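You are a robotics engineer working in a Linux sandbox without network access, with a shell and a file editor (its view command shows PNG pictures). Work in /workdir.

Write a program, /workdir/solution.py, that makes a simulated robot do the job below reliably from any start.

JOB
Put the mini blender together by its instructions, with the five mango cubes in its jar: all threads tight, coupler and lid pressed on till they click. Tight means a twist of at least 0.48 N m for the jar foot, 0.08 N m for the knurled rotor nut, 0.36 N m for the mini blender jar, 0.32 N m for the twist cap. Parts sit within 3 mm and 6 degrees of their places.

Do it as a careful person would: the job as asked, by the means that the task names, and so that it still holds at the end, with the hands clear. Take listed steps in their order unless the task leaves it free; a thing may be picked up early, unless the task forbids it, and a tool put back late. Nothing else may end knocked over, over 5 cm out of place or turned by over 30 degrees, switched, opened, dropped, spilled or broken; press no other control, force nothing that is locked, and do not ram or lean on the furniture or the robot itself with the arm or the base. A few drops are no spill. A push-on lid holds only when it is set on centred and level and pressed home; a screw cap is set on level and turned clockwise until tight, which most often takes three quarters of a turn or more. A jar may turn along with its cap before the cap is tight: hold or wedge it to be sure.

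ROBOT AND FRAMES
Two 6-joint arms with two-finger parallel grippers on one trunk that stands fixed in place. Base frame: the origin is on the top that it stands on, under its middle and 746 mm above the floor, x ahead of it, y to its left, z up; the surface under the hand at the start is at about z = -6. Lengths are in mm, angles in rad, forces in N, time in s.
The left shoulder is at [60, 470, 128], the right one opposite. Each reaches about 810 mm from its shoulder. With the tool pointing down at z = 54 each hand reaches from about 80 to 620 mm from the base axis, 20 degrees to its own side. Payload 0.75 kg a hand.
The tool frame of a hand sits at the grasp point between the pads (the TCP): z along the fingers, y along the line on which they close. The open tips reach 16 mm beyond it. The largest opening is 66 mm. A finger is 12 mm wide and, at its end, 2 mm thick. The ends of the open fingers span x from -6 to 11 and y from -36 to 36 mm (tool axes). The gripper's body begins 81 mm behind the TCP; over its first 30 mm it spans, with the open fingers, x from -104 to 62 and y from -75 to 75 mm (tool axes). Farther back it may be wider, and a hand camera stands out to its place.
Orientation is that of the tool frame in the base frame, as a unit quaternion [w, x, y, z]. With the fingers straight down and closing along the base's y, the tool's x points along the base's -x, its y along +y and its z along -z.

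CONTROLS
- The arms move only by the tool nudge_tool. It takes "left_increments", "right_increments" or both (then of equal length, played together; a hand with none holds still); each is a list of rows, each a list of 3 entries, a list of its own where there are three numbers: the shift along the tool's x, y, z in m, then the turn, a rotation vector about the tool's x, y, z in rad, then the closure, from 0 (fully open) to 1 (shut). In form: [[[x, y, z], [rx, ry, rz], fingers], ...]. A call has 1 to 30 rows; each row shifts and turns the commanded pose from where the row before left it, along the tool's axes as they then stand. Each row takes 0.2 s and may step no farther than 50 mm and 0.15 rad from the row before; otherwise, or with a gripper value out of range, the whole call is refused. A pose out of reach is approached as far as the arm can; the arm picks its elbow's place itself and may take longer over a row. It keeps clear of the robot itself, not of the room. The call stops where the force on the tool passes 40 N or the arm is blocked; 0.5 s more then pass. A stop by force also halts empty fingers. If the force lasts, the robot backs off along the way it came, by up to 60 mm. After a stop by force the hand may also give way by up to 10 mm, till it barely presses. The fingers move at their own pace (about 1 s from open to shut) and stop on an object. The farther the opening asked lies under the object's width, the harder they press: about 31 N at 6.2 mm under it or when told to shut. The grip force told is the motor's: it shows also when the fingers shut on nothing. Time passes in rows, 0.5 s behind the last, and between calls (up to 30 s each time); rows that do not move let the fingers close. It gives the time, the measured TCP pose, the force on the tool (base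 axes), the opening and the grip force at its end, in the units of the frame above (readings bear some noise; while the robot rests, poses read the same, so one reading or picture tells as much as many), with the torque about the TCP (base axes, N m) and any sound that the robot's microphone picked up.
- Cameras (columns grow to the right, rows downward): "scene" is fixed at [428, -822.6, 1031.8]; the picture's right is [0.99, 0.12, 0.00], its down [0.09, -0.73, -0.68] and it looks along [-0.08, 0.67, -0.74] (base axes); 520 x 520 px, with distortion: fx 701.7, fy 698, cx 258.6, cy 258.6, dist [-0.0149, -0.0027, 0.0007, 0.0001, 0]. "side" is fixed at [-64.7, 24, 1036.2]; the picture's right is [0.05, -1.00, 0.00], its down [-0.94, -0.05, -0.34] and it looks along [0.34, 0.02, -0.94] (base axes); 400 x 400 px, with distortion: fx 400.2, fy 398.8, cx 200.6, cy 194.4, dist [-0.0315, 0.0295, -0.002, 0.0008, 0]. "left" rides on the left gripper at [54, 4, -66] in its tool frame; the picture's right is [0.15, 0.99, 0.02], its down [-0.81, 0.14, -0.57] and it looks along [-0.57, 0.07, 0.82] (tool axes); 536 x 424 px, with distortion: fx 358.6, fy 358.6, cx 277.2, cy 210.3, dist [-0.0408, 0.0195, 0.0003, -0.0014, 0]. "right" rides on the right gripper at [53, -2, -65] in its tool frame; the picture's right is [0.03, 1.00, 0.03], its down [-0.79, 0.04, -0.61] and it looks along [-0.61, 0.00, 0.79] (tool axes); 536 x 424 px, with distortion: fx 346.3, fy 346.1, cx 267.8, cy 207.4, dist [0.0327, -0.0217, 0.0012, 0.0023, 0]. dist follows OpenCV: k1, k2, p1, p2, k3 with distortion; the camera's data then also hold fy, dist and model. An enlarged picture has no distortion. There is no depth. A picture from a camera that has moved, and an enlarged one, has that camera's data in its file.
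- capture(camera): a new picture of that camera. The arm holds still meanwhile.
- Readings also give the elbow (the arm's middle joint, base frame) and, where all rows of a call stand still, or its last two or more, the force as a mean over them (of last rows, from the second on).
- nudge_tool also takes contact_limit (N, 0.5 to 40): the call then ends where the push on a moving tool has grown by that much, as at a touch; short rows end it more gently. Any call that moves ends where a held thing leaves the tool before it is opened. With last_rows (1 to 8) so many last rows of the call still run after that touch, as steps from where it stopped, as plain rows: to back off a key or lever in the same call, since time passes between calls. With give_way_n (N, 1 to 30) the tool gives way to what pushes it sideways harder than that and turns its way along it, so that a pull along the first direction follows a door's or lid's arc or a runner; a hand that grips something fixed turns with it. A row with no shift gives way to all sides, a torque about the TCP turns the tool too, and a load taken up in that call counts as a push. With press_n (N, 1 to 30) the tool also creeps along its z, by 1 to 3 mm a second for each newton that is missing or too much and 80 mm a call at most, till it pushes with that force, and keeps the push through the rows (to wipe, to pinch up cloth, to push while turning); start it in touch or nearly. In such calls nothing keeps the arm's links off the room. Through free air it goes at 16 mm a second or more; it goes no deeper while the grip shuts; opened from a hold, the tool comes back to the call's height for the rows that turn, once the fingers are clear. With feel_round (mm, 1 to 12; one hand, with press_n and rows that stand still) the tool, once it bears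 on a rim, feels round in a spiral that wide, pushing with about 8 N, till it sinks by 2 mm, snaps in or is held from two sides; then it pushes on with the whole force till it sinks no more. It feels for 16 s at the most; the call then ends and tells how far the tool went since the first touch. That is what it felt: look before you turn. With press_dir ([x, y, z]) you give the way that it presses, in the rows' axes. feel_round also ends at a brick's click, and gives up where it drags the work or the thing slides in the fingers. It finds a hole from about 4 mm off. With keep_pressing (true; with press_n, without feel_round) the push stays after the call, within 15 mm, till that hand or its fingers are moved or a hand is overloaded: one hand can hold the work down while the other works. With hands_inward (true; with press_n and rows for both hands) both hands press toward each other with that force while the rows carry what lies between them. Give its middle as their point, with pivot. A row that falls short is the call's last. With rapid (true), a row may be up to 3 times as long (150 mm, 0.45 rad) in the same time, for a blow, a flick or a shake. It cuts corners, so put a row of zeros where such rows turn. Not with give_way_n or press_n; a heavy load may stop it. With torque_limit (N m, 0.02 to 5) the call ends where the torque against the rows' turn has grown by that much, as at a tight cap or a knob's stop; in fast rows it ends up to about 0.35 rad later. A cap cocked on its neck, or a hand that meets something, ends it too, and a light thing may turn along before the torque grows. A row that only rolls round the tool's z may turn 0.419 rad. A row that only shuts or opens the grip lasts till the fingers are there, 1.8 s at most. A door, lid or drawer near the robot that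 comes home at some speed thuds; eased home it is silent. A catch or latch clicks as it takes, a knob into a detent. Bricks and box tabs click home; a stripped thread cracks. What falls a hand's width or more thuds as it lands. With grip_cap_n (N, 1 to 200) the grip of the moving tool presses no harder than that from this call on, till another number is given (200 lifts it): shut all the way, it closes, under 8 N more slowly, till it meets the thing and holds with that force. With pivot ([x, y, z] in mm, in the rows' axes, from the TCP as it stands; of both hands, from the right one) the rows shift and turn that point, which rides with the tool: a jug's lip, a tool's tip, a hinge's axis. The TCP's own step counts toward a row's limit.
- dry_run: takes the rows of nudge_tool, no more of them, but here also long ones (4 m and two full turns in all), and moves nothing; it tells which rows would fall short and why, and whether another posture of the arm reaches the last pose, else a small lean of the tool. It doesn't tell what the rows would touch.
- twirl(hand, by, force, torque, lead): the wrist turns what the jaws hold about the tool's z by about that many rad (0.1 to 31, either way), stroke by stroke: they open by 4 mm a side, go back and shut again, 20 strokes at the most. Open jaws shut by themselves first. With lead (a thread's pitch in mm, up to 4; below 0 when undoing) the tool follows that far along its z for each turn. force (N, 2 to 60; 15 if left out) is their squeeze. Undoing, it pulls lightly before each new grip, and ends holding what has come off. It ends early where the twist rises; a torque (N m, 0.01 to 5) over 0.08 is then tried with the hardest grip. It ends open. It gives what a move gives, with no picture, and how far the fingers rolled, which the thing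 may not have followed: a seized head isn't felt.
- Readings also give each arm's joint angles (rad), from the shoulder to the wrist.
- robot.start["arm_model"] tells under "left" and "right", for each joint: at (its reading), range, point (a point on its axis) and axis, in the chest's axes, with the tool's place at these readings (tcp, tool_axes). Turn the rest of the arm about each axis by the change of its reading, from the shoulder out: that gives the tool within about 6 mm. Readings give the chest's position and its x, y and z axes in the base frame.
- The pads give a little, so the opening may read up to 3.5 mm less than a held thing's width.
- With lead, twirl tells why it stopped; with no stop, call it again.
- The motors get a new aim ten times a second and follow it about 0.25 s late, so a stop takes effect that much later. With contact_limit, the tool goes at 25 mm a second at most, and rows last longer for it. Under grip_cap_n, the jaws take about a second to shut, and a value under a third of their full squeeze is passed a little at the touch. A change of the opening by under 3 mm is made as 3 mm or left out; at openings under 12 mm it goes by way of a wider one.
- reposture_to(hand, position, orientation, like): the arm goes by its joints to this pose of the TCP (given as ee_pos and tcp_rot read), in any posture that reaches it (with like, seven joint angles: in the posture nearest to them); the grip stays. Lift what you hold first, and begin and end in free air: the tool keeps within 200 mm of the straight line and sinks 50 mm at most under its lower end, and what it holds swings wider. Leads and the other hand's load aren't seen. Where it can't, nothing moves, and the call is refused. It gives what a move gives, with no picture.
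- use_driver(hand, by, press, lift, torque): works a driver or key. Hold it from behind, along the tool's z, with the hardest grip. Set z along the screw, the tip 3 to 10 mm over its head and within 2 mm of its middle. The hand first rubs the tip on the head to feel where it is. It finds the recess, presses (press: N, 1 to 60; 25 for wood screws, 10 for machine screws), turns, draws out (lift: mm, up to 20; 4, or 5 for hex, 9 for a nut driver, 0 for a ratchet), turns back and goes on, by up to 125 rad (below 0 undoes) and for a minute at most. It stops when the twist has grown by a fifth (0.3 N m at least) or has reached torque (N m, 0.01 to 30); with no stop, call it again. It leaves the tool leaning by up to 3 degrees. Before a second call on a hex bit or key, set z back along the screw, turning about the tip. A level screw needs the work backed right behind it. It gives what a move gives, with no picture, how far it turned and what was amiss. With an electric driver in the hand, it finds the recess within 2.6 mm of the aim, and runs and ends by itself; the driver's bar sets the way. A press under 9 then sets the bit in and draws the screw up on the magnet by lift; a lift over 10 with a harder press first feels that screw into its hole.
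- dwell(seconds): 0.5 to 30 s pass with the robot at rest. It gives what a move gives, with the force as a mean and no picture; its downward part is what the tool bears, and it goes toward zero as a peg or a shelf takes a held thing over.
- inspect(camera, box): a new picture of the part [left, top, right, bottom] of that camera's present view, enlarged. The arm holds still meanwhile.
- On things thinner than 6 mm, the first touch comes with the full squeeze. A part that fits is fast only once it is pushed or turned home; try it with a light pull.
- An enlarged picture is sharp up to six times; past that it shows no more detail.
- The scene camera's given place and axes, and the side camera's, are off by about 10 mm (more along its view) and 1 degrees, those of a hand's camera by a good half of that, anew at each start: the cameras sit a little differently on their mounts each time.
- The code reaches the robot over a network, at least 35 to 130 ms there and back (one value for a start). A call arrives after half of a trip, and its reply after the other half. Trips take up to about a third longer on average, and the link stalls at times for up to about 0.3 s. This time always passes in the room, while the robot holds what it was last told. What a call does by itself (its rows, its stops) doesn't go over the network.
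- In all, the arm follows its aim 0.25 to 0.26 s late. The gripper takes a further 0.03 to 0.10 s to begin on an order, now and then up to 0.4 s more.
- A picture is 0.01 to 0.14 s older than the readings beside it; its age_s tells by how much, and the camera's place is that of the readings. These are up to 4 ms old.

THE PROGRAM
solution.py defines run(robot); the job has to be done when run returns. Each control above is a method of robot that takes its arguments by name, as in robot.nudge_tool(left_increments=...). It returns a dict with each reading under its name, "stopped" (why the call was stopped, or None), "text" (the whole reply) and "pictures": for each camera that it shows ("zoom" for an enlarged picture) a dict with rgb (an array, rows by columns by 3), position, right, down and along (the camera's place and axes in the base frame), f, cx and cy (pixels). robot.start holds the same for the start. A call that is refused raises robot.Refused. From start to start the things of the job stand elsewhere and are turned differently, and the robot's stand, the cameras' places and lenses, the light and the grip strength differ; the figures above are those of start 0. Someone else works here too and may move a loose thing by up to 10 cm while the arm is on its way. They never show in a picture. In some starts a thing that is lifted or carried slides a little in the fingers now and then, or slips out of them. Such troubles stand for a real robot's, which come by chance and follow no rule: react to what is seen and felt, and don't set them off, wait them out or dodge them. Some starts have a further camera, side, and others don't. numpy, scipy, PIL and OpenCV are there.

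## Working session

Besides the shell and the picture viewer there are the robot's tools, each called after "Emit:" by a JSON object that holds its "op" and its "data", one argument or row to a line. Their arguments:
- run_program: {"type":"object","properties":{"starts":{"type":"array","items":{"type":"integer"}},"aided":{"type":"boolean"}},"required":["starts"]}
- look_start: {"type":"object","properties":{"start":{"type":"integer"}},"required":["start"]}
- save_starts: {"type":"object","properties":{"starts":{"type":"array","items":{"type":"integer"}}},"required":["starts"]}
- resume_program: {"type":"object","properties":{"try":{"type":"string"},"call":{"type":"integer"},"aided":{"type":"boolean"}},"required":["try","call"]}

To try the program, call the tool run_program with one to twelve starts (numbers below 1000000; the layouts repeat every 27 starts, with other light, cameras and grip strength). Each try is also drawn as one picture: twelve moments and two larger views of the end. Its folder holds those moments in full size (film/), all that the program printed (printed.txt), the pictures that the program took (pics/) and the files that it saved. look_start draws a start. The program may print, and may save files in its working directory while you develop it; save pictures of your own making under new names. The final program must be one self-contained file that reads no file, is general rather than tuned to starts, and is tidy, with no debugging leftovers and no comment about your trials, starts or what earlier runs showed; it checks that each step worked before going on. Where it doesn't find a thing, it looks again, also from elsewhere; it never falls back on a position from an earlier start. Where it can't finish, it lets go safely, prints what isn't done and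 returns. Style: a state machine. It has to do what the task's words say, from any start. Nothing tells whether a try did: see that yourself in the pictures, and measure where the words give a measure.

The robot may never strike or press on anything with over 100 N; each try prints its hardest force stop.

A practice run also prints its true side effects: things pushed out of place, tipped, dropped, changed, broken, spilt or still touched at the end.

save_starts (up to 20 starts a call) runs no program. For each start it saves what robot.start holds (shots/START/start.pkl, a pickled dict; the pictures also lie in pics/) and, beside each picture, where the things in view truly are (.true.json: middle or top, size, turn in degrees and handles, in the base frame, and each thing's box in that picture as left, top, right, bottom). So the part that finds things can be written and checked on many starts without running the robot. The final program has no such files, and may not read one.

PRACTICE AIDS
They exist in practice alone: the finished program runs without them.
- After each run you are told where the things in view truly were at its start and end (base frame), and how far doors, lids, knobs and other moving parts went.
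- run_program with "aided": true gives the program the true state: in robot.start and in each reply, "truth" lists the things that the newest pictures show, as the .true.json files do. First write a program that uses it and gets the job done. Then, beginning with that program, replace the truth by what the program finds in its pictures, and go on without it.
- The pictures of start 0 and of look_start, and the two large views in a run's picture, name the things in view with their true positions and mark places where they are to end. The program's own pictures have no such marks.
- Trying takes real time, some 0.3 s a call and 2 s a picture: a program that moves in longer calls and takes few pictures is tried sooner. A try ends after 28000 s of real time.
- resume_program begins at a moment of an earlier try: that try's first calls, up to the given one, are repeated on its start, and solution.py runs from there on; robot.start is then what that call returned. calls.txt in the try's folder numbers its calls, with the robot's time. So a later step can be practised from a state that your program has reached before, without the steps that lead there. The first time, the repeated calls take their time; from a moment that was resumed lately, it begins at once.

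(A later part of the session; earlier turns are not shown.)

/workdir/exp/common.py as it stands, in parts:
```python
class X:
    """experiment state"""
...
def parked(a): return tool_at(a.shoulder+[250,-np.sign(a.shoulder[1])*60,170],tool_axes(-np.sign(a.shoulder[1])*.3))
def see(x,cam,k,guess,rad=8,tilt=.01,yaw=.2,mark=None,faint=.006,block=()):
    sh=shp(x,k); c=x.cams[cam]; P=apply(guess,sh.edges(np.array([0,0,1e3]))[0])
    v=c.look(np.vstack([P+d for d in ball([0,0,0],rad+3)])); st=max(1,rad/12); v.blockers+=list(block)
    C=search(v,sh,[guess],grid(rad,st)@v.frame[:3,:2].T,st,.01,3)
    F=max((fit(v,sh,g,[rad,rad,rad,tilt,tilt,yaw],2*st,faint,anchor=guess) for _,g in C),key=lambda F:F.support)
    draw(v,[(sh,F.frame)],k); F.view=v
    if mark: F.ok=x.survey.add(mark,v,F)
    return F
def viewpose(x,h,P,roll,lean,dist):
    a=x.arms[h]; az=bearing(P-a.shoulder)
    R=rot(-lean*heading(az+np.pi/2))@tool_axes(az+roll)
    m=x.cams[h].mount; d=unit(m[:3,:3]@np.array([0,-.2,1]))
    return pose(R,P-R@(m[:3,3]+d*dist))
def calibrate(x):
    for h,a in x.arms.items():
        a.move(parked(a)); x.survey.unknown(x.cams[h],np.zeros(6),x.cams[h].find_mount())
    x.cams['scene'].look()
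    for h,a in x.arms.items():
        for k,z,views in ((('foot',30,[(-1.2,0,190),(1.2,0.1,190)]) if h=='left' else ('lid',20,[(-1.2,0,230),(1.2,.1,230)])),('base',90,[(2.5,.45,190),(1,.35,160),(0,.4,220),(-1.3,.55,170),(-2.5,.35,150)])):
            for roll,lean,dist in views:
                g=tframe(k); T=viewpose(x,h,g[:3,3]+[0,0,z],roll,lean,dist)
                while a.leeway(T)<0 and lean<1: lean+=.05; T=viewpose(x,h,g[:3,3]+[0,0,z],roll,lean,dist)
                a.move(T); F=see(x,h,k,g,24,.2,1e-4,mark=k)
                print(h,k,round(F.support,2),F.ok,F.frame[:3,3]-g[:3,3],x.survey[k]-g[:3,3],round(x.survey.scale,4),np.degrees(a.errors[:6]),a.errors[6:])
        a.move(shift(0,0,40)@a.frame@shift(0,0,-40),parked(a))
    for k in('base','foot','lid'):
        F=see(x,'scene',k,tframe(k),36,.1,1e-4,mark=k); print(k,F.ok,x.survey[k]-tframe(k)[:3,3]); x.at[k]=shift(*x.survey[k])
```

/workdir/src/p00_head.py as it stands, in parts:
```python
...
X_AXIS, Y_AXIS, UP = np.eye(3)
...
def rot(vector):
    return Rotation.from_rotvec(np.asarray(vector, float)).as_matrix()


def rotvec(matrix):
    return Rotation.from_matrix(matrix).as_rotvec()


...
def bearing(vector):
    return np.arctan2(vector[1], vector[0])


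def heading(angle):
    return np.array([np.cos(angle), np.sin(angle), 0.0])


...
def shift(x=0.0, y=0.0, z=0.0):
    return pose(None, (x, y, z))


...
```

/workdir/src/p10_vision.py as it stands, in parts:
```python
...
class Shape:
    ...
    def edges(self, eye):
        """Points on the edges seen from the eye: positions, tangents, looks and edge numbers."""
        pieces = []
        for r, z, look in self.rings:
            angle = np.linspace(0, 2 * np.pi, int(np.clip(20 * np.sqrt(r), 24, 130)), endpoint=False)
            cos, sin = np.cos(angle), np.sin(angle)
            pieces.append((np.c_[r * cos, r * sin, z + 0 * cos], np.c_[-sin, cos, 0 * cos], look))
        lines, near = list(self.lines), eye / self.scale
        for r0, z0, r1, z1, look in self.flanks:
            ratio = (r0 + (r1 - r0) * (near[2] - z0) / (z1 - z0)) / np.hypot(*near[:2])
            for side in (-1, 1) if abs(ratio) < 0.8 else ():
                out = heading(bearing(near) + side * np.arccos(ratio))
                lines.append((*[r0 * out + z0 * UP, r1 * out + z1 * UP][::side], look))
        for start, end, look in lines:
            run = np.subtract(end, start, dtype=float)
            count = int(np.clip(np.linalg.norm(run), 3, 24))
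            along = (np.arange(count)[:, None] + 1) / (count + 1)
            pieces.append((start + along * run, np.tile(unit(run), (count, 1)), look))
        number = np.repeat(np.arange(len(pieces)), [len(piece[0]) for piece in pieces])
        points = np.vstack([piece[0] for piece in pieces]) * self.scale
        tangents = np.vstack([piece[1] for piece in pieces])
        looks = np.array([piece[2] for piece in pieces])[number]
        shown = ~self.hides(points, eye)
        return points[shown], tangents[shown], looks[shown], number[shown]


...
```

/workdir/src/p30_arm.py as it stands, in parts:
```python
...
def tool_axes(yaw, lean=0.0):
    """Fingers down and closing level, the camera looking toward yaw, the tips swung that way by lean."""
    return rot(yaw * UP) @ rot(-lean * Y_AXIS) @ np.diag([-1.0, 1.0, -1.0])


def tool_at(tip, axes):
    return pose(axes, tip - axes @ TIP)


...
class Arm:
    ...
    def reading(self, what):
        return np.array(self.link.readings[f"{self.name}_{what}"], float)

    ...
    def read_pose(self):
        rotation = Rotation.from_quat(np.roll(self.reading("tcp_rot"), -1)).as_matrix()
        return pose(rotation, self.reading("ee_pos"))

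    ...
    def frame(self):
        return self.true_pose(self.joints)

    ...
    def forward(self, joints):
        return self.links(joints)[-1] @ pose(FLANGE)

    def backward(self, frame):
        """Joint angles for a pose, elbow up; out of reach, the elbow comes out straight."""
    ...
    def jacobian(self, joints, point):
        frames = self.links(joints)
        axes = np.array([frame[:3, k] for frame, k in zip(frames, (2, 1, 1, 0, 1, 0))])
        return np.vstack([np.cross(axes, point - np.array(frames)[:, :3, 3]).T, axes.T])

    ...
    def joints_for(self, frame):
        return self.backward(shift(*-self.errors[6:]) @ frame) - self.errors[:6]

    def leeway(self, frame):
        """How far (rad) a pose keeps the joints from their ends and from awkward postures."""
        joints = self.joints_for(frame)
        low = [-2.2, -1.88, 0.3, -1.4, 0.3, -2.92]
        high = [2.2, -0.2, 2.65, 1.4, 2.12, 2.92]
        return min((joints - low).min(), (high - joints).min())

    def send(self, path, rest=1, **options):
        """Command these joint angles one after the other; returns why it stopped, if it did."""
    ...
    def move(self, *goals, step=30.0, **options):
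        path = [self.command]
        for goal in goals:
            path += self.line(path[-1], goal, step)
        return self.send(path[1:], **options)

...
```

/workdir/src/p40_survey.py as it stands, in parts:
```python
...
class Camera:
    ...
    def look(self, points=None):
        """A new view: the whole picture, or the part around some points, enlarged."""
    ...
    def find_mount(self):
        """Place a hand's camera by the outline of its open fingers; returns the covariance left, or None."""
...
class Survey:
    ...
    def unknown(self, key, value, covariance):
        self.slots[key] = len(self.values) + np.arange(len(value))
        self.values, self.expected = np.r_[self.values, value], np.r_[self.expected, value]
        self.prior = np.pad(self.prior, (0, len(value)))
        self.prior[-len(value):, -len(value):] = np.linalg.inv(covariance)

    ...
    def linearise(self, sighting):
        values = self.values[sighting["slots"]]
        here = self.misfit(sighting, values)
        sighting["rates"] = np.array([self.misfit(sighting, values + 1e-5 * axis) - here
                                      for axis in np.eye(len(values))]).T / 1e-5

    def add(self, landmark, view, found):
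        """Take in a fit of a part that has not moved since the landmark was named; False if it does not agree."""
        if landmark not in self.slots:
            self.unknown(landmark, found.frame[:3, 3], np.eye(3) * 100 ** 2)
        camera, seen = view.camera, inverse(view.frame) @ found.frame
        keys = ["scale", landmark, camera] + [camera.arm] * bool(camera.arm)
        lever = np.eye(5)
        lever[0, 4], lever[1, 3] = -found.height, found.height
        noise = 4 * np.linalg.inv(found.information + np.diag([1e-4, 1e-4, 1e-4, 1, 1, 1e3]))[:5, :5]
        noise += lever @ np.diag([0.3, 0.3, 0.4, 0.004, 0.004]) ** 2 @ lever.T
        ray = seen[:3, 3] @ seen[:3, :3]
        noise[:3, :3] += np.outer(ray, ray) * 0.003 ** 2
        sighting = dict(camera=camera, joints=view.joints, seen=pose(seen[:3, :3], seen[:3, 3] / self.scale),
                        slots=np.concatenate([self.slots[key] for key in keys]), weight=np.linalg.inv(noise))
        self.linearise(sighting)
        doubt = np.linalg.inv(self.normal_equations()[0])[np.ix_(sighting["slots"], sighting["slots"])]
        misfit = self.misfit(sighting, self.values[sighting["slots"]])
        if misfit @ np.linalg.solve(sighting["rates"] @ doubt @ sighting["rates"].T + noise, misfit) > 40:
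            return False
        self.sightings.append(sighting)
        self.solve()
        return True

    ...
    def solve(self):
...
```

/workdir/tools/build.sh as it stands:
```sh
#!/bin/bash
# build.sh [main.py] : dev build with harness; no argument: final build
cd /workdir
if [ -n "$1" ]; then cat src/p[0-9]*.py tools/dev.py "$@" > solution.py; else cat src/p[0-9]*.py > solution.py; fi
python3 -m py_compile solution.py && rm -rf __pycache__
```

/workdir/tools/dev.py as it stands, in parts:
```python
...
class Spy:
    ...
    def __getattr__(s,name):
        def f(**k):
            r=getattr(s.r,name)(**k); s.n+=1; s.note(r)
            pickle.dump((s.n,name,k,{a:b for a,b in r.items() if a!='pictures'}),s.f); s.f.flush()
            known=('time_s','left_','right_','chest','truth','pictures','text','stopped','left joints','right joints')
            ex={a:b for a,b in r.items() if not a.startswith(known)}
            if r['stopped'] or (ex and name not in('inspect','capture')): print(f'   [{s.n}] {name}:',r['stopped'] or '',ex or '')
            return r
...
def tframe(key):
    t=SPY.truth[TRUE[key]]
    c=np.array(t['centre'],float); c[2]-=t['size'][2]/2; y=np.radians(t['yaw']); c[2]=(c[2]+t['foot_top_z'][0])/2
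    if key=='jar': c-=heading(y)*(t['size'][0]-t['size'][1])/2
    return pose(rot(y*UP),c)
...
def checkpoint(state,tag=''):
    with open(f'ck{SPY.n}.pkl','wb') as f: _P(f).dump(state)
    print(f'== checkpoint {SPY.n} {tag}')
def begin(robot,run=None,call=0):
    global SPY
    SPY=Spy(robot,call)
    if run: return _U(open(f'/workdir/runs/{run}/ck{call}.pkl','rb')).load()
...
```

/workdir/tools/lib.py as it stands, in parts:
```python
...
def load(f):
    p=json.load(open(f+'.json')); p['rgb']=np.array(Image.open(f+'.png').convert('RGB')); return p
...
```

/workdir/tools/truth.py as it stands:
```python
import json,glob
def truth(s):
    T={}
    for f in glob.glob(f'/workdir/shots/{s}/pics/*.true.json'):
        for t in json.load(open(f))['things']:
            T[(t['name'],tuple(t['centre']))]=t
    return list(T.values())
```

View /tmp/a.png

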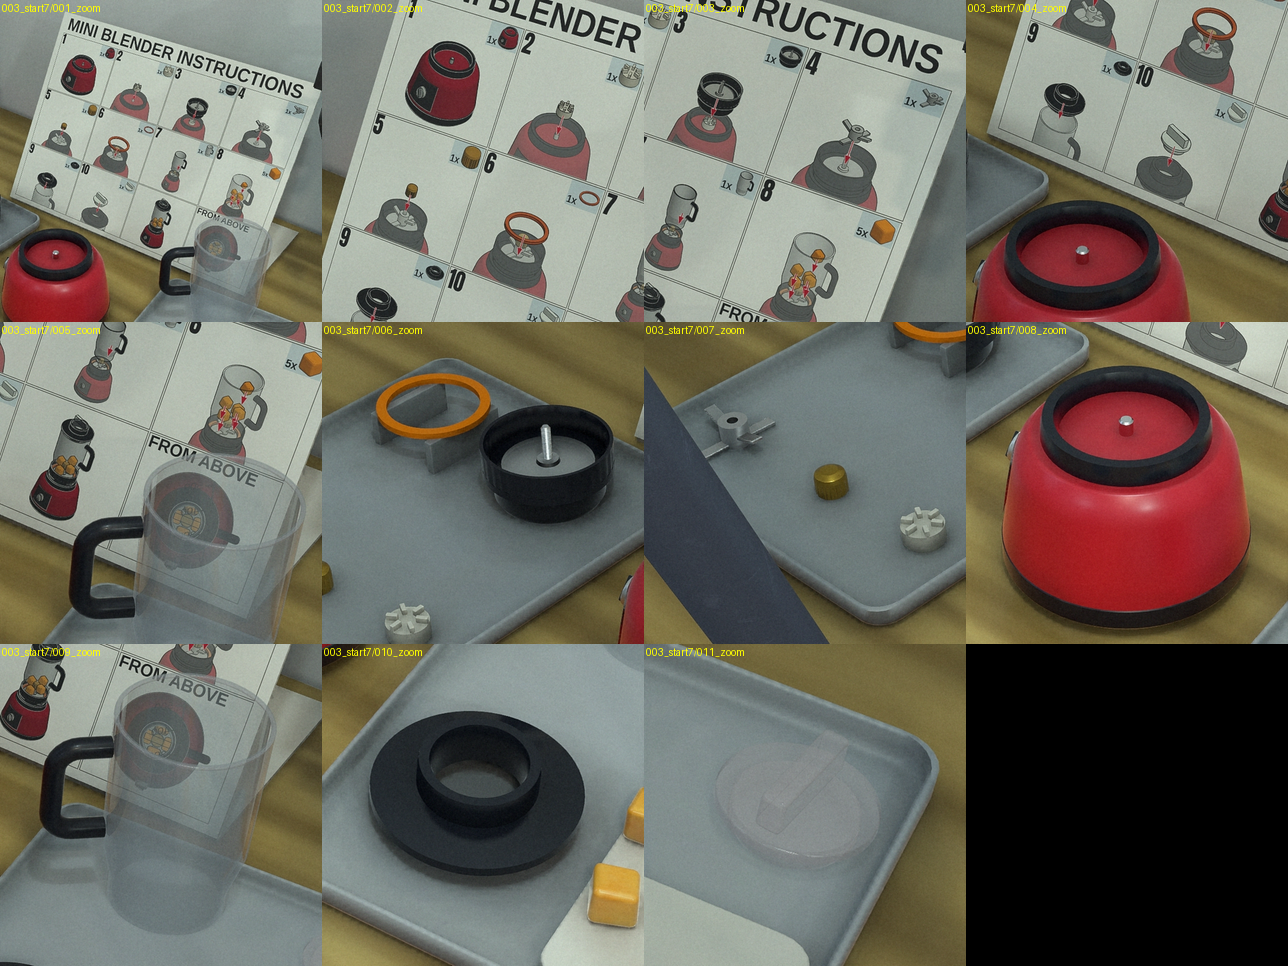

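View /tmp/b.png

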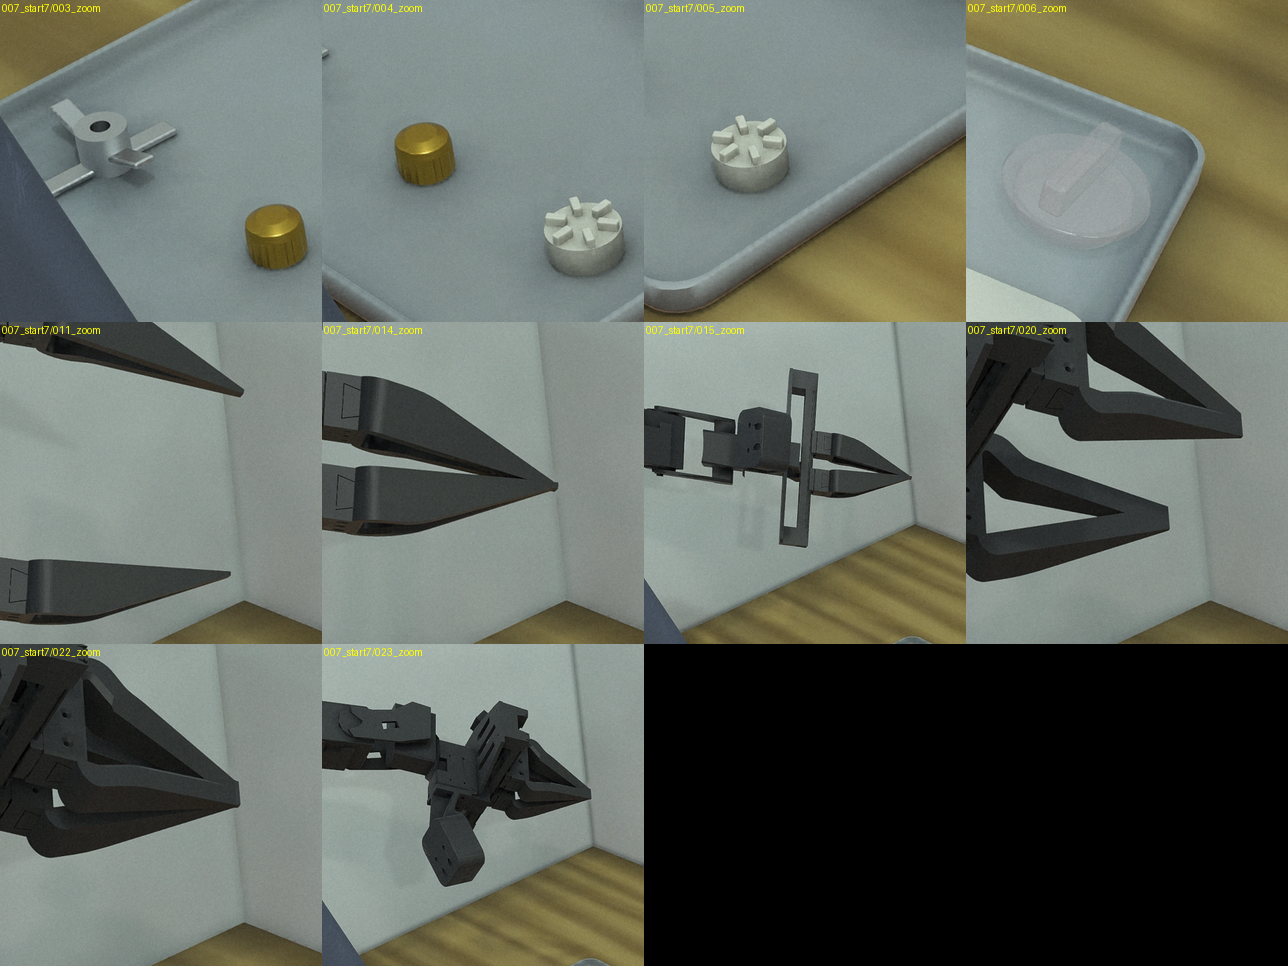

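```bash
cd /workdir && python3 - <<'E'
import re
s=open('tools/dev.py').read()
s=s.replace("'left joints','right joints')","'left joints','right joints','stops so far')")
open('tools/dev.py','w').write(s)
s=open('src/p10_vision.py').read()
s=s.replace("/ np.hypot(*near[:2])\n","/ (np.hypot(*near[:2]) + 1e-9)\n")
open('src/p10_vision.py','w').write(s)
s=open('src/p40_survey.py').read()
s=s.replace("""        self.sightings.append(sighting)
        self.solve()""","""        self.sightings.append(sighting)
        self.solve()
        self.linearise(sighting)""")
open('src/p40_survey.py','w').write(s)
s=open('exp/common.py').read()
s=s[:s.index('def calibrate')]+'''def calibrate(x):
    for h,a in x.arms.items():
        a.move(parked(a)); x.survey.unknown(x.cams[h],np.zeros(6),x.cams[h].find_mount())
    x.cams['scene'].look()
    for h,a in x.arms.items():
        n=0
        for k,z,views in (('base',90,[(0,.4,220),(2.5,.45,190),(1,.35,160),(-1.3,.55,170),(-2.5,.35,150)]),(('foot',30,[(-1.2,0,190),(1.2,0.1,190)]) if h=='left' else ('lid',20,[(-1.2,0,250),(1.2,.1,250)]))):
            for roll,lean,dist in views:
                g=tframe(k); T=viewpose(x,h,g[:3,3]+[0,0,z],roll,lean,dist)
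                while a.leeway(T)<0 and lean<1: lean+=.05; T=viewpose(x,h,g[:3,3]+[0,0,z],roll,lean,dist)
                if n==5: a.move(shift(0,0,40)@a.frame@shift(0,0,-40))
                a.move(T); G=g; n+=1
                if n<4: G=see(x,h,k,g,48,.2,1e-4).frame
                elif k in x.survey.slots: G=shift(*x.survey[k])
                F=see(x,h,k,G,6 if n<4 else 18,.2,1e-4,mark=k)
                if F.support<.75 or not F.ok or n==7: print(h,k,round(F.support,2),F.ok,F.frame[:3,3]-g[:3,3],round(x.survey.scale,4),np.degrees(a.errors[:6]),a.errors[6:])
        a.move(shift(0,0,40)@a.frame@shift(0,0,-40),parked(a))
    for k in('base','foot','lid'):
        F=see(x,'scene',k,tframe(k),36,.1,1e-4,mark=k); print(k,F.ok,x.survey[k]-tframe(k)[:3,3]); x.at[k]=shift(*x.survey[k])
'''
s=s.replace("if mark: F.ok=x.survey.add(mark,v,F)","if mark: F.ok=F.support>.62 and x.survey.add(mark,v,F)")
open('exp/common.py','w').write(s)
E
cat > exp/e2.py <<'E'
def run(robot):
    begin(robot); x=X(); calibrate(x); checkpoint(x,'calibrated')
    a=x.arms['left']; B=x.survey['base']
    def show(tag):
        q=a.joints; J=a.jacobian(q,a.read_pose[:3,3]); F=a.reading('mean force'); M=a.reading('torque')
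        return np.r_[1000*(q-q0),1000*(a.command-q),J.T@np.r_[F/1000,M]]
    for P in (B+[0,0,130],np.array([250,380,60])):
        T=tool_at(P,tool_axes(bearing(P-a.shoulder)))
        a.move(shift(0,0,20)@T); q0=a.command.copy(); R=[]
        for d in (25,26,27,27,0,-25,-26,-27,-27,0,25):
            a.send([q0+d/1000],rest=3); R.append(show(d)); print(d,R[-1][6:])
E
tools/build.sh exp/common.py exp/e2.py
```

```text
(no output)
```

Emit:
{"op": "run_program", "data": {
  "starts": [7,3],
  "aided": true
}}

```text
start 7: the program ran to its end; ended at 116 s after 70 calls; force stops 0; side effects: none; picture: runs/009_start7/film.png
truly, at the start (base frame, mm): mini blender base middle [294.0, -11.0, 39.0], turned 177.0 degrees; four-winged rotor middle [276.0, 337.0, 2.0], turned 75.0 degrees; sealing ring middle [427.0, 283.0, 20.0], turned 52.0 degrees; mango cube middle [159.0, -295.0, 12.0], turned 159.0 degrees; mango cube middle [176.0, -244.0, 12.0], turned -73.0 degrees; mango cube middle [216.0, -302.0, 12.0], turned 142.0 degrees; mango cube middle [225.0, -244.0, 12.0], turned -2.0 degrees; mango cube middle [54.0, -276.0, 1.0], turned -156.0 degrees; drive coupler middle [250.0, 180.0, 2.0], turned -131.0 degrees; jar foot middle [408.0, 184.0, 19.0], turned -74.0 degrees; knurled rotor nut middle [263.0, 254.0, 2.0], turned -76.0 degrees; mini blender jar middle [354.0, -190.0, 60.0], turned 122.0 degrees; mini blender lid middle [209.0, -168.0, 10.0], turned 120.0 degrees; twist cap middle [342.0, -320.0, 8.0], turned 164.0 degrees; blender jar tray middle [263.0, -228.0, -3.0], turned -95.0 degrees; small fruit board middle [211.0, -283.0, -2.0], turned 85.0 degrees
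truly, at the end (base frame, mm): mini blender base middle [294.0, -11.0, 39.0], turned 177.0 degrees; four-winged rotor middle [276.0, 337.0, 2.0], turned 75.0 degrees; sealing ring middle [427.0, 283.0, 20.0], turned 52.0 degrees; mango cube middle [159.0, -295.0, 12.0], turned 159.0 degrees; mango cube middle [176.0, -244.0, 12.0], turned -73.0 degrees; mango cube middle [216.0, -302.0, 12.0], turned 142.0 degrees; mango cube middle [225.0, -244.0, 12.0], turned -2.0 degrees; mango cube middle [54.0, -276.0, 1.0], turned -156.0 degrees; drive coupler middle [250.0, 180.0, 2.0], turned -131.0 degrees; jar foot middle [408.0, 184.0, 19.0], turned -74.0 degrees; knurled rotor nut middle [263.0, 254.0, 2.0], turned -76.0 degrees; mini blender jar middle [354.0, -190.0, 60.0], turned 122.0 degrees; mini blender lid middle [209.0, -168.0, 10.0], turned 120.0 degrees; twist cap middle [342.0, -320.0, 8.0], turned 164.0 degrees; blender parts tray middle [341.0, 243.0, 4.0], turned -103.0 degrees; small fruit board middle [211.0, -283.0, -2.0], turned 85.0 degrees
left foot 0.67 True [5.95 9.58 2.13] 1.0077 [ 0.05 -0.1   0.07  3.14 -0.21  0.9 ] [-0.02 -0.    0.  ]
left foot 0.82 True [5.36 9.62 2.11] 1.0053 [ 0.05  0.03 -0.38  3.31  0.11  0.74] [-0.02 -0.   -0.  ]
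right lid 0.84 True [9.02 5.18 0.8 ] 1.0071 [-0.29 -0.21 -0.33  3.46 -2.96 -1.07] [ 0.47 -0.1   0.  ]
base True [5.91 6.6  0.68]
foot True [2.82 6.3  4.02]
lid True [ 7.59  5.39 -0.01]
== checkpoint 46 calibrated
25 [-1.91 -3.47  4.97 -9.75  3.15  0.19  0.1  -1.3  -0.93 -0.08 -0.19 -0.  ]
26 [ -0.7  -12.3    8.41 -15.55  -8.62   0.72   0.05   1.4    3.24  -0.06   2.58   0.06]
27 [  0.14 -11.59   9.93 -14.56  -7.85   1.56  -0.05   0.65   2.03  -0.08   1.77   0.02]
27 [  0.14 -11.59   9.93 -14.56  -7.85   1.56  -0.01   0.56   1.9   -0.1    1.68   0.03]
0 [  2.73 -37.16   2.5  -18.    -9.46  -2.29  -0.01   2.04   1.15   0.12   0.11   0.03]
-25 [  4.08 -35.56  -7.58 -17.8   -9.06  -2.19   0.27   2.13   0.85   0.22  -0.26   0.05]
-26 [  2.27 -39.14   4.35 -17.57 -14.84  -1.65   0.09   2.41   1.39   0.16   0.03   0.02]
-27 [  0.76 -38.32   5.96 -17.46 -14.75  -1.87   0.3    1.13  -0.34   0.07  -1.01  -0.01]
-27 [  0.76 -38.32   5.96 -17.46 -14.75  -1.87   0.33   1.1   -0.54   0.09  -1.23  -0.01]
0 [  2.75 -11.18   3.2  -12.86  -2.24   5.93  -0.15  -1.09  -1.8   -0.13  -1.46   0.  ]
25 [ 0.56 -0.54  5.23 -8.13  5.48  2.85 -0.1  -1.51 -1.15 -0.13 -0.47 -0.01]
25 [ 0.64  4.31  4.75 -4.35  8.15  5.84 -0.08 -0.76 -1.3  -0.21 -0.49 -0.04]
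26 [ 1.64  5.31  5.75 -3.35  9.15  6.84 -0.   -0.7  -1.12 -0.16 -0.42 -0.05]
27 [ 0.78  4.99  4.22 -6.05  9.23  3.71  0.02 -0.74 -1.52 -0.09 -0.71 -0.01]
27 [ 0.78  4.99  4.22 -6.05  9.23  3.71  0.07 -0.67 -1.38 -0.04 -0.64 -0.01]
0 [-6.28 -7.79 -9.11 -8.23 -1.57 -4.25  0.04  0.98  1.18  0.18  0.27  0.04]
-25 [ -2.97  -2.5   -9.3  -11.26  -3.07  -0.09   0.07   0.93   1.02   0.21   0.26   0.05]
-26 [ -3.97  -3.99  -9.19 -12.28  -4.69  -1.03   0.12   1.03   1.67   0.29   0.54   0.06]
-27 [ -5.18  -3.3   -7.96 -14.52  -5.65   0.38   0.07   0.94   1.5    0.15   0.11   0.01]
-27 [ -5.18  -3.3   -7.96 -14.52  -5.65   0.38  -0.02   1.03   1.62   0.22   0.14   0.09]
0 [-0.81 10.01  6.64 -6.18  0.51  1.01 -0.03 -0.68 -1.06 -0.11 -0.39 -0.03]
25 [ 5.21 11.34  5.03 -5.48  6.82 11.03 -0.11 -0.7  -1.22 -0.18 -0.55  0.  ]

start 3: the program crashed; ended at 3 s after 2 calls; force stops 0; side effects: none; picture: runs/009_start3/film.png
truly, at the start (base frame, mm): mini blender base middle [307.0, -11.0, 47.0], turned -145.0 degrees; four-winged rotor middle [330.0, 305.0, 10.0], turned -21.0 degrees; sealing ring middle [460.0, 300.0, 28.0], turned -99.0 degrees; mango cube middle [208.0, -372.0, 20.0], turned 134.0 degrees; mango cube middle [213.0, -319.0, 20.0], turned -100.0 degrees; mango cube middle [250.0, -325.0, 20.0], turned 141.0 degrees; mango cube middle [346.0, 231.0, 13.0], turned 60.0 degrees; mango cube middle [133.0, -294.0, 9.0], turned -112.0 degrees; drive coupler middle [278.0, 179.0, 10.0], turned -81.0 degrees; jar foot middle [444.0, 185.0, 28.0], turned -114.0 degrees; knurled rotor nut middle [268.0, -369.0, 18.0], turned 135.0 degrees; mini blender jar middle [414.0, -250.0, 68.0], turned -54.0 degrees; mini blender lid middle [253.0, -227.0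, 18.0], turned 175.0 degrees; twist cap middle [410.0, -371.0, 16.0], turned 161.0 degrees; blender jar tray middle [318.0, -279.0, 5.0], turned -95.0 degrees; small fruit board middle [259.0, -349.0, 6.0], turned 84.0 degrees
truly, at the end (base frame, mm): mini blender base middle [307.0, -11.0, 47.0], turned -145.0 degrees; four-winged rotor middle [330.0, 305.0, 10.0], turned -21.0 degrees; sealing ring middle [460.0, 300.0, 28.0], turned -99.0 degrees; mango cube middle [208.0, -372.0, 20.0], turned 134.0 degrees; mango cube middle [213.0, -319.0, 20.0], turned -100.0 degrees; mango cube middle [250.0, -325.0, 20.0], turned 141.0 degrees; mango cube middle [346.0, 231.0, 13.0], turned 60.0 degrees; mango cube middle [133.0, -294.0, 9.0], turned -112.0 degrees; drive coupler middle [278.0, 179.0, 10.0], turned -81.0 degrees; jar foot middle [444.0, 185.0, 28.0], turned -114.0 degrees; knurled rotor nut middle [268.0, -369.0, 18.0], turned 135.0 degrees; mini blender jar middle [414.0, -250.0, 68.0], turned -54.0 degrees; mini blender lid middle [253.0, -227.0, 18.0], turned 175.0 degrees; twist cap middle [410.0, -371.0, 16.0], turned 161.0 degrees; blender jar tray middle [318.0, -279.0, 5.0], turned -95.0 degrees; small fruit board middle [259.0, -349.0, 6.0], turned 84.0 degrees
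Traceback (most recent call last):
ValueError: not enough values to unpack (expected 2, got 0)

During handling of the above exception, another exception occurred:

Traceback (most recent call last):
  File "solution.py", line 783, in run
    begin(robot); x=X(); calibrate(x); checkpoint(x,'calibrated')
                         ~~~~~~~~~^^^
  File "solution.py", line 765, in calibrate
    a.move(parked(a)); x.survey.unknown(x.cams[h],np.zeros(6),x.cams[h].find_mount())
                       ~~~~~~~~~~~~~~~~^^^^^^^^^^^^^^^^^^^^^^^^^^^^^^^^^^^^^^^^^^^^^^
  File "solution.py", line 630, in unknown
    self.prior[-len(value):, -len(value):] = np.linalg.inv(covariance)
                                             ~~~~~~~~~~~~~^^^^^^^^^^^^
numpy.linalg.LinAlgError: 0-dimensional array given. Array must be at least two-dimensional
```

```bash
cd /workdir && cat >> tools/lib.py <<'E'
def readlog(run):
    L=[]; f=open(f'/workdir/runs/{run}/log.pkl','rb')
    while True:
        try: L.append(pickle.load(f))
        except Exception: return L
E
python3 - <<'E'
exec(open('/workdir/tools/lib.py').read())
L=readlog('009_start7')
for n,name,k,r in L[46:]:
    print(n,r['time_s'],len(k['left_increments']),r['left_ee_pos'],r['left_joint angles'],r.get('left_mean force'),r['left_torque'])
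print(L[48][3]['text'][:1500])
E
```

```text
47 82.7 16 [296.9, -8.5, 150.1] [1.094, 0.705, 0.0, 0.761, 0.045, 1.696, 0.016] None [0.21, 0.07, 0.02]
48 84.1 4 [309.9, 4.9, 134.5] [1.07, 0.728, 0.0, 0.773, 0.023, 1.717, -0.012] [0.8, -1.14, 2.56] [-0.01, 0.11, 0.01]
49 85.4 4 [310.0, 7.3, 130.2] [1.07, 0.735, 0.0, 0.773, 0.017, 1.728, -0.012] [-6.57, 12.57, -3.08] [-0.22, 0.02, -0.05]
50 86.8 4 [310.1, 7.3, 130.2] [1.07, 0.735, 0.0, 0.773, 0.017, 1.728, -0.012] [-4.61, 8.37, -1.47] [-0.13, 0.02, -0.01]
51 88.2 4 [310.1, 7.3, 130.2] [1.07, 0.735, 0.0, 0.773, 0.017, 1.728, -0.012] [-4.28, 7.98, -1.28] [-0.14, 0.06, -0.02]
52 89.5 4 [296.0, -9.6, 136.3] [1.1, 0.735, 0.0, 0.752, 0.038, 1.703, 0.01] [0.15, -0.17, -3.47] [0.2, 0.01, -0.04]
53 90.9 4 [281.8, -24.2, 155.2] [1.124, 0.709, 0.0, 0.737, 0.066, 1.679, 0.035] [1.51, -1.86, -3.46] [0.2, 0.02, -0.06]
54 92.3 4 [282.5, -25.2, 157.7] [1.124, 0.709, 0.0, 0.73, 0.066, 1.679, 0.037] [-0.06, 0.59, -4.67] [-0.07, -0.1, -0.01]
55 93.7 4 [282.8, -25.7, 159.5] [1.124, 0.709, 0.0, 0.724, 0.066, 1.679, 0.037] [2.93, -5.19, -1.43] [0.13, 0.11, 0.0]
56 95.0 4 [282.8, -25.7, 159.5] [1.124, 0.709, 0.0, 0.724, 0.066, 1.679, 0.037] [3.4, -6.11, -1.34] [0.13, 0.09, 0.0]
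57 96.4 4 [295.6, -11.1, 150.4] [1.1, 0.709, 0.0, 0.752, 0.044, 1.696, 0.019] [2.39, -5.56, 1.8] [-0.25, -0.08, 0.01]
58 97.8 4 [308.7, 3.7, 136.1] [1.072, 0.723, 0.0, 0.775, 0.024, 1.714, -0.01] [0.33, -1.12, 2.37] [-0.27, -0.07, 0.02]
59 101.4 15 [249.7, 370.1, 94.7] [0.445, -0.372, 0.0, 2.41, 0.049, 1.105, 0.024] None [0.16, 0.22, -0.01]
60 102.7 4 [242.6, 384.2, 85.4] [0.414, -0.354, 0.0, 2.429, 0.03, 1.129, -0.009] [1.03, -1.19, 2.3] [-0.15, -0.19, 0.05]
61 104.1 4 [242.6, 384.2, 85.4] [0.414, -0.354, 0.0, 2.431, 0.03, 1.129, -0.009] [0.83, -0.72, 2.09] [-0.16, -0.19, 0.06]
62 105.5 4 [242.0, 385.6, 84.5] [0.412, -0.351, 0.0, 2.433, 0.026, 1.129, -0.009] [2.08, -0.95, 1.81] [-0.18, -0.23, 0.02]
63 106.8 4 [242.0, 385.6, 84.5] [0.412, -0.351, 0.0, 2.433, 0.026, 1.129, -0.009] [2.0, -0.66, 1.64] [-0.16, -0.2, 0.02]
64 108.2 4 [246.2, 374.4, 90.9] [0.433, -0.368, 0.0, 2.421, 0.051, 1.112, 0.009] [0.13, 0.42, -3.39] [0.17, 0.22, -0.05]
65 109.6 4 [254.2, 359.6, 104.5] [0.461, -0.4, 0.0, 2.395, 0.07, 1.089, 0.04] [0.54, 0.41, -2.92] [0.17, 0.24, -0.07]
66 111.0 4 [254.4, 359.5, 104.7] [0.461, -0.4, 0.0, 2.395, 0.07, 1.089, 0.04] [-0.89, 1.47, -3.47] [0.15, 0.17, -0.07]
67 112.3 4 [255.2, 359.4, 105.7] [0.461, -0.4, 0.0, 2.391, 0.07, 1.089, 0.042] [-0.64, 0.73, -4.65] [-0.03, -0.12, 0.0]
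68 113.7 4 [255.2, 359.4, 105.7] [0.461, -0.4, 0.0, 2.391, 0.07, 1.089, 0.042] [-0.71, 0.71, -4.98] [0.02, -0.13, -0.08]
69 115.1 4 [251.2, 370.4, 98.9] [0.436, -0.386, 0.0, 2.405, 0.052, 1.11, 0.014] [0.62, -0.71, 2.06] [-0.1, -0.19, 0.04]
70 116.4 4 [242.4, 383.5, 86.9] [0.419, -0.363, 0.0, 2.431, 0.026, 1.129, 0.003] [1.08, -1.15, 1.77] [-0.17, -0.23, 0.01]
time_s: 85.4
left_ee_pos: [310.0, 7.3, 130.2]
left_tcp_rot: [-0.045, 0.515, 0.856, 0.017]
left_wrist_force: [-6.0, 12.0, -2.7]
left_mean force: [-6.57, 12.57, -3.08]
left_torque: [-0.22, 0.02, -0.05]
left_opening: 66.0
left_grip_force: 0.1
left_joint angles: [1.07, 0.735, 0.0, 0.773, 0.017, 1.728, -0.012]
left_elbow: [177.9, 255.0, 311.0]
right_ee_pos: [303.6, -420.3, 309.6]
right_tcp_rot: [-0.026, -0.137, 0.99, -0.032]
right_wrist_force: [-4.6, -2.0, -6.0]
right_mean force: [-4.88, -0.72, -6.03]
right_torque: [0.12, -0.06, 0.04]
right_opening: 66.0
right_grip_force: 0.0
right_joint angles: [0.248, -0.295, 0.0, 1.607, -0.059, 1.887, -0.045]
right_elbow: [30.8, -477.2, 432.1]
left joints allow a turn about the tool's z of: [2.967, -2.967]
chest position: [0.2, 0.1, 127.9]
chest axes: [[1.0, 0.0, 0.0], [0.0, 1.0, 0.0], [0.0, 0.0, 1.0]]
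```

```bash
cd /workdir && cat > exp/e3.py <<'E'
def run(robot):
    x=begin(robot,'009_start7',46)
    a=x.arms['left']; B=x.survey['base']
    P=B+[0,0,150]; az=bearing(P-a.shoulder); A=rot(az*UP)
    T=tool_at(P,tool_axes(az)); a.move(T,rest=2); C0=a.forward(a.command)
    def show(tag):
        print(tag,'pos',(a.read_pose[:3,3]-C0[:3,3])@A,'rot',1000*rotvec(a.read_pose[:3,:3]@C0[:3,:3].T)@A,'F',a.reading('wrist_force')@A,np.round(a.reading('joint angles')[[0,1,3,4,5,6]]/.001534).astype(int))
    show('start')
    for ax,seq in((2,[-1,-2,-3,-4,-5,-6,-5,-4,-3,-2,-1,0,1,2,3,4,5,6,7,8,9,10,10,0]),(0,[1,2,3,4,5,4,3,2,1,0,-1,-2,0]),(1,[1,2,3,4,3,2,1,0,-1,-2,0])):
        for d in seq:
            a.send([a.backward(shift(*A[:,ax]*d)@C0)],rest=0); show(f'{ax} {d:3}')
E
tools/build.sh exp/common.py exp/e3.py
```

```text
(no output)
```

Emit:
{"op": "resume_program", "data": {
  "try": "009_start7",
  "call": 46,
  "aided": true
}}

```text
start 7: the program ran to its end; ended at 120 s after 49 calls; force stops 0; side effects: none; picture: runs/010_start7/film.png
truly, at the start (base frame, mm): mini blender base middle [294.0, -11.0, 39.0], turned 177.0 degrees; four-winged rotor middle [276.0, 337.0, 2.0], turned 75.0 degrees; sealing ring middle [427.0, 283.0, 20.0], turned 52.0 degrees; mango cube middle [159.0, -295.0, 12.0], turned 159.0 degrees; mango cube middle [176.0, -244.0, 12.0], turned -73.0 degrees; mango cube middle [216.0, -302.0, 12.0], turned 142.0 degrees; mango cube middle [225.0, -244.0, 12.0], turned -2.0 degrees; mango cube middle [54.0, -276.0, 1.0], turned -156.0 degrees; drive coupler middle [250.0, 180.0, 2.0], turned -131.0 degrees; jar foot middle [408.0, 184.0, 19.0], turned -74.0 degrees; knurled rotor nut middle [263.0, 254.0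, 2.0], turned -76.0 degrees; mini blender jar middle [354.0, -190.0, 60.0], turned 122.0 degrees; mini blender lid middle [209.0, -168.0, 10.0], turned 120.0 degrees; twist cap middle [342.0, -320.0, 8.0], turned 164.0 degrees; blender jar tray middle [263.0, -228.0, -3.0], turned -95.0 degrees; small fruit board middle [211.0, -283.0, -2.0], turned 85.0 degrees
truly, at the end (base frame, mm): mini blender base middle [294.0, -11.0, 39.0], turned 177.0 degrees; four-winged rotor middle [276.0, 337.0, 2.0], turned 75.0 degrees; sealing ring middle [427.0, 283.0, 20.0], turned 52.0 degrees; mango cube middle [159.0, -295.0, 12.0], turned 159.0 degrees; mango cube middle [176.0, -244.0, 12.0], turned -73.0 degrees; mango cube middle [216.0, -302.0, 12.0], turned 142.0 degrees; mango cube middle [225.0, -244.0, 12.0], turned -2.0 degrees; mango cube middle [54.0, -276.0, 1.0], turned -156.0 degrees; drive coupler middle [250.0, 180.0, 2.0], turned -131.0 degrees; jar foot middle [408.0, 184.0, 19.0], turned -74.0 degrees; knurled rotor nut middle [263.0, 254.0, 2.0], turned -76.0 degrees; mini blender jar middle [354.0, -190.0, 60.0], turned 122.0 degrees; mini blender lid middle [209.0, -168.0, 10.0], turned 120.0 degrees; twist cap middle [342.0, -320.0, 8.0], turned 164.0 degrees; mini blender leaflet middle [547.0, -38.0, 114.0], turned -99.0 degrees; blender jar tray middle [263.0, -228.0, -3.0], turned -95.0 degrees
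 2.75] F [-18.42   0.35  -5.8 ] [ 713  465  484   29 1110    8]
0   3 pos [ 2.1   3.22 -4.37] rot [11.76 12.23  2.75] F [-18.48  -1.31  -5.  ] [ 713  470  475   29 1114    8]
0   4 pos [ 3.08  3.17 -3.87] rot [11.74 12.15  0.  ] F [-19.     0.53  -5.7 ] [ 713  475  464   29 1119    8]
0   5 pos [ 4.15  3.3  -4.47] rot [11.74 12.15  0.  ] F [-18.47   0.48  -5.6 ] [ 713  479  458   29 1122    8]
0   4 pos [ 4.15  3.3  -4.47] rot [11.74 12.15  0.  ] F [-2.19  0.1  -0.7 ] [ 713  479  458   29 1122    8]
0   3 pos [ 3.57  3.25 -7.27] rot [11.32 16.6  -0.12] F [12.66 -0.01  3.3 ] [ 713  480  463   29 1119    8]
0   2 pos [  3.17   3.12 -10.17] rot [12.61 22.18  2.46] F [15.3   0.79  3.3 ] [ 713  480  469   29 1116    8]
0   1 pos [  1.29   3.17 -16.07] rot [12.4  33.83  2.13] F [20.75  0.49  3.  ] [ 713  480  482   29 1110    8]
0   0 pos [  1.2    3.22 -16.27] rot [12.4  33.83  2.13] F [21.52  1.56  3.6 ] [ 713  480  482   29 1110    8]
0  -1 pos [  0.53   3.   -17.07] rot [11.35 35.53  2.08] F [21.73 -0.23  2.9 ] [ 713  478  488   29 1108    8]
0  -2 pos [ -0.9    3.05 -16.27] rot [12.4  33.83  2.13] F [22.59  0.8   4.  ] [ 713  471  499   29 1104    8]
0   0 pos [ -0.99   3.09 -16.47] rot [12.4  33.83  2.13] F [-1.29  0.77 -4.3 ] [ 713  470  499   29 1102    8]
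1   1 pos [ -0.99   3.09 -16.47] rot [12.4  33.83  2.13] F [-1.25  0.41 -3.1 ] [ 713  470  499   29 1102    8]
1   2 pos [ -0.99   3.09 -15.17] rot [12.36 33.83  1.09] F [-5.14  0.47 -5.4 ] [ 713  470  497   29 1105    8]
1   3 pos [ -1.03   3.68 -15.07] rot [12.36 33.83  1.09] F [-5.05 -0.02 -5.3 ] [ 713  470  497   29 1105    6]
1   4 pos [ -1.12   4.17 -15.07] rot [12.36 33.83  1.09] F [-5.28  0.42 -4.9 ] [ 713  470  497   29 1106    6]
1   3 pos [ -1.12   4.17 -15.07] rot [12.36 33.83  1.09] F [-4.29 -0.07 -5.3 ] [ 713  470  497   29 1106    6]
1   2 pos [ -0.27   4.07 -11.87] rot [12.17 26.56 -0.41] F [-5.73 -0.69 -2.9 ] [ 713  470  490   29 1110    6]
1   1 pos [ -0.27   4.07 -11.87] rot [12.17 26.56 -0.41] F [-1.65  0.72 -2.9 ] [ 713  470  490   29 1110    6]
1   0 pos [ -0.27   4.07 -11.87] rot [12.17 26.56 -0.41] F [-0.49  0.14 -0.8 ] [ 713  470  490   29 1110    6]
1  -1 pos [ -0.18   3.36 -11.57] rot [12.17 26.56 -0.41] F [-0.18  0.54 -1.4 ] [ 713  470  490   29 1110    7]
1  -2 pos [ -0.27   2.96 -11.57] rot [12.17 26.56 -0.41] F [-0.67  0.   -1.6 ] [ 714  470  490   29 1110    7]
1   0 pos [  0.04   2.91 -11.57] rot [12.17 26.56 -0.41] F [16.86 -0.34  4.5 ] [ 714  470  490   29 1108    7]
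```

```bash
cd /workdir && head -28 runs/010_start7/printed.txt
```

```text
start pos [-1.21  2.87 -5.17] rot [12.82 10.53  2.79] F [-17.84  -0.06  -4.7 ] [ 713  456  501   29 1101    8]
2  -1 pos [-0.36  3.   -5.67] rot [12.82 10.53  2.79] F [-18.02   0.93  -5.4 ] [ 713  460  495   29 1104    8]
2  -2 pos [-0.36  3.   -5.67] rot [12.82 10.53  2.79] F [-11.85   0.05  -2.8 ] [ 713  460  495   29 1104    8]
2  -3 pos [-0.36  3.   -5.67] rot [12.82 10.53  2.79] F [-4.65 -0.11  0.6 ] [ 713  460  495   29 1104    8]
2  -4 pos [ 0.04  3.13 -7.57] rot [12.82 10.53  2.79] F [5.68 0.83 2.9 ] [ 713  460  499   29 1099    8]
2  -5 pos [ 0.4   3.18 -7.97] rot [11.1   9.53  4.54] F [ 7.2  -0.39  4.6 ] [ 713  460  501   29 1096    8]
2  -6 pos [ -0.14   3.   -12.17] rot [12.38 15.04  4.38] F [8.59 0.81 3.5 ] [ 713  461  508   29 1093    8]
2  -5 pos [ -0.14   3.   -12.27] rot [12.38 15.04  4.38] F [0.18 1.03 1.  ] [ 713  461  508   29 1093    8]
2  -4 pos [ -0.36   3.   -12.27] rot [11.32 16.73  4.33] F [-5.9   1.41 -2.1 ] [ 713  460  508   29 1093    8]
2  -3 pos [-0.54  2.87 -9.77] rot [11.34 16.67  2.62] F [-15.03  -0.92  -5.3 ] [ 713  460  504   29 1096    8]
2  -2 pos [-1.12  3.05 -8.97] rot [11.34 16.67  2.62] F [-15.39  -0.29  -5.3 ] [ 713  460  503   29 1099    8]
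2  -1 pos [-0.9   3.05 -7.87] rot [11.34 16.67  2.62] F [-15.65   0.29  -5.9 ] [ 713  460  501   29 1101    8]
2   0 pos [-1.08  3.14 -6.67] rot [11.34 16.67  2.62] F [-16.37  -0.92  -4.6 ] [ 713  460  497   29 1104    8]
2   1 pos [-1.12  3.05 -6.37] rot [11.34 16.67  2.62] F [-15.65   0.51  -5.7 ] [ 713  460  497   29 1105    8]
2   2 pos [-0.32  2.87 -3.07] rot [11.76 12.23  2.75] F [-18.02   0.03  -5.8 ] [ 713  462  486   29 1111    8]
2   3 pos [-0.45  3.05 -1.97] rot [11.76 12.23  2.75] F [-18.29   0.17  -6.  ] [ 713  462  484   29 1114    8]
2   4 pos [-0.41  3.14 -1.97] rot [11.76 12.23  2.75] F [-18.56  -0.37  -4.6 ] [ 713  462  484   29 1114    8]
2   5 pos [-0.23  3.27  0.43] rot [11.74 12.15  0.  ] F [-17.35  -0.2   -5.1 ] [ 713  463  476   29 1119    8]
2   6 pos [-0.14  3.22  0.43] rot [11.74 12.15  0.  ] F [-4.87  0.56 -0.2 ] [ 713  463  476   29 1119    8]
2   7 pos [-0.9   3.05  1.43] rot [12.38 14.91 -0.08] F [-15.65   0.51  -4.9 ] [ 713  463  475   29 1123    8]
2   8 pos [-0.81  3.    3.13] rot [11.74 12.15  0.  ] F [-16.91  -0.64  -5.  ] [ 713  463  470   29 1126    8]
2   9 pos [-0.99  3.32  4.33] rot [11.74 12.15  0.  ] F [-17.44  -0.15  -5.9 ] [ 713  463  467   29 1128    8]
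2  10 pos [-0.94  3.18  5.73] rot [11.74 12.15  0.  ] F [-18.61  -0.46  -5.6 ] [ 713  464  463   29 1132    8]
2  10 pos [-0.94  3.18  5.73] rot [11.74 12.15  0.  ] F [-17.8   -0.19  -5.8 ] [ 713  464  463   29 1132    8]
2   0 pos [-0.36  3.   -7.57] rot [11.97 19.43  2.54] F [11.32  0.22  3.6 ] [ 713  464  490   29 1108    8]
0   1 pos [-0.36  3.   -7.57] rot [11.97 19.43  2.54] F [-7.74 -0.68 -3.  ] [ 713  464  492   29 1108    8]
0   2 pos [ 0.71  3.13 -4.97] rot [11.76 12.23  2.75] F [-18.42   0.35  -5.8 ] [ 713  465  484   29 1110    8]
0   3 pos [ 2.1   3.22 -4.37] rot [11.76 12.23  2.75] F [-18.48  -1.31  -5.  ] [ 713  470  475   29 1114    8]
```

```bash
cd /workdir && cat > exp/e4.py <<'E'
def run(robot):
    begin(robot); x=X(); rng=np.random.default_rng(0); D=[]
    for a in x.arms.values(): a.move(parked(a))
    for h,a in x.arms.items():
        s=np.sign(a.shoulder[1])
        print(a.move(shift(0,0,-20)@a.frame,shift(0,0,20)@a.frame,contact_limit=.5))
        n=0
        while n<50:
            az=s*rng.uniform(-1.1,-.3); P=a.shoulder*[1,1,0]+heading(az)*rng.uniform(230,400+(abs(az)-.3)*200)+[0,0,rng.uniform(180,280)]
            T=tool_at(P,rot(rng.normal(0,.2,3))@tool_axes(az+rng.uniform(-2,2)))
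            if a.leeway(T)<0 or P[0]>380: continue
            q0=a.joints; c=a.joints_for(T); a.send([c],rest=2); n+=1
            D.append((h,q0,c,a.joints,a.reading('mean force'),a.reading('torque')))
        a.move(parked(a))
    pickle.dump(D,open('D.pkl','wb'))
E
tools/build.sh exp/common.py exp/e4.py
```

```text
(no output)
```

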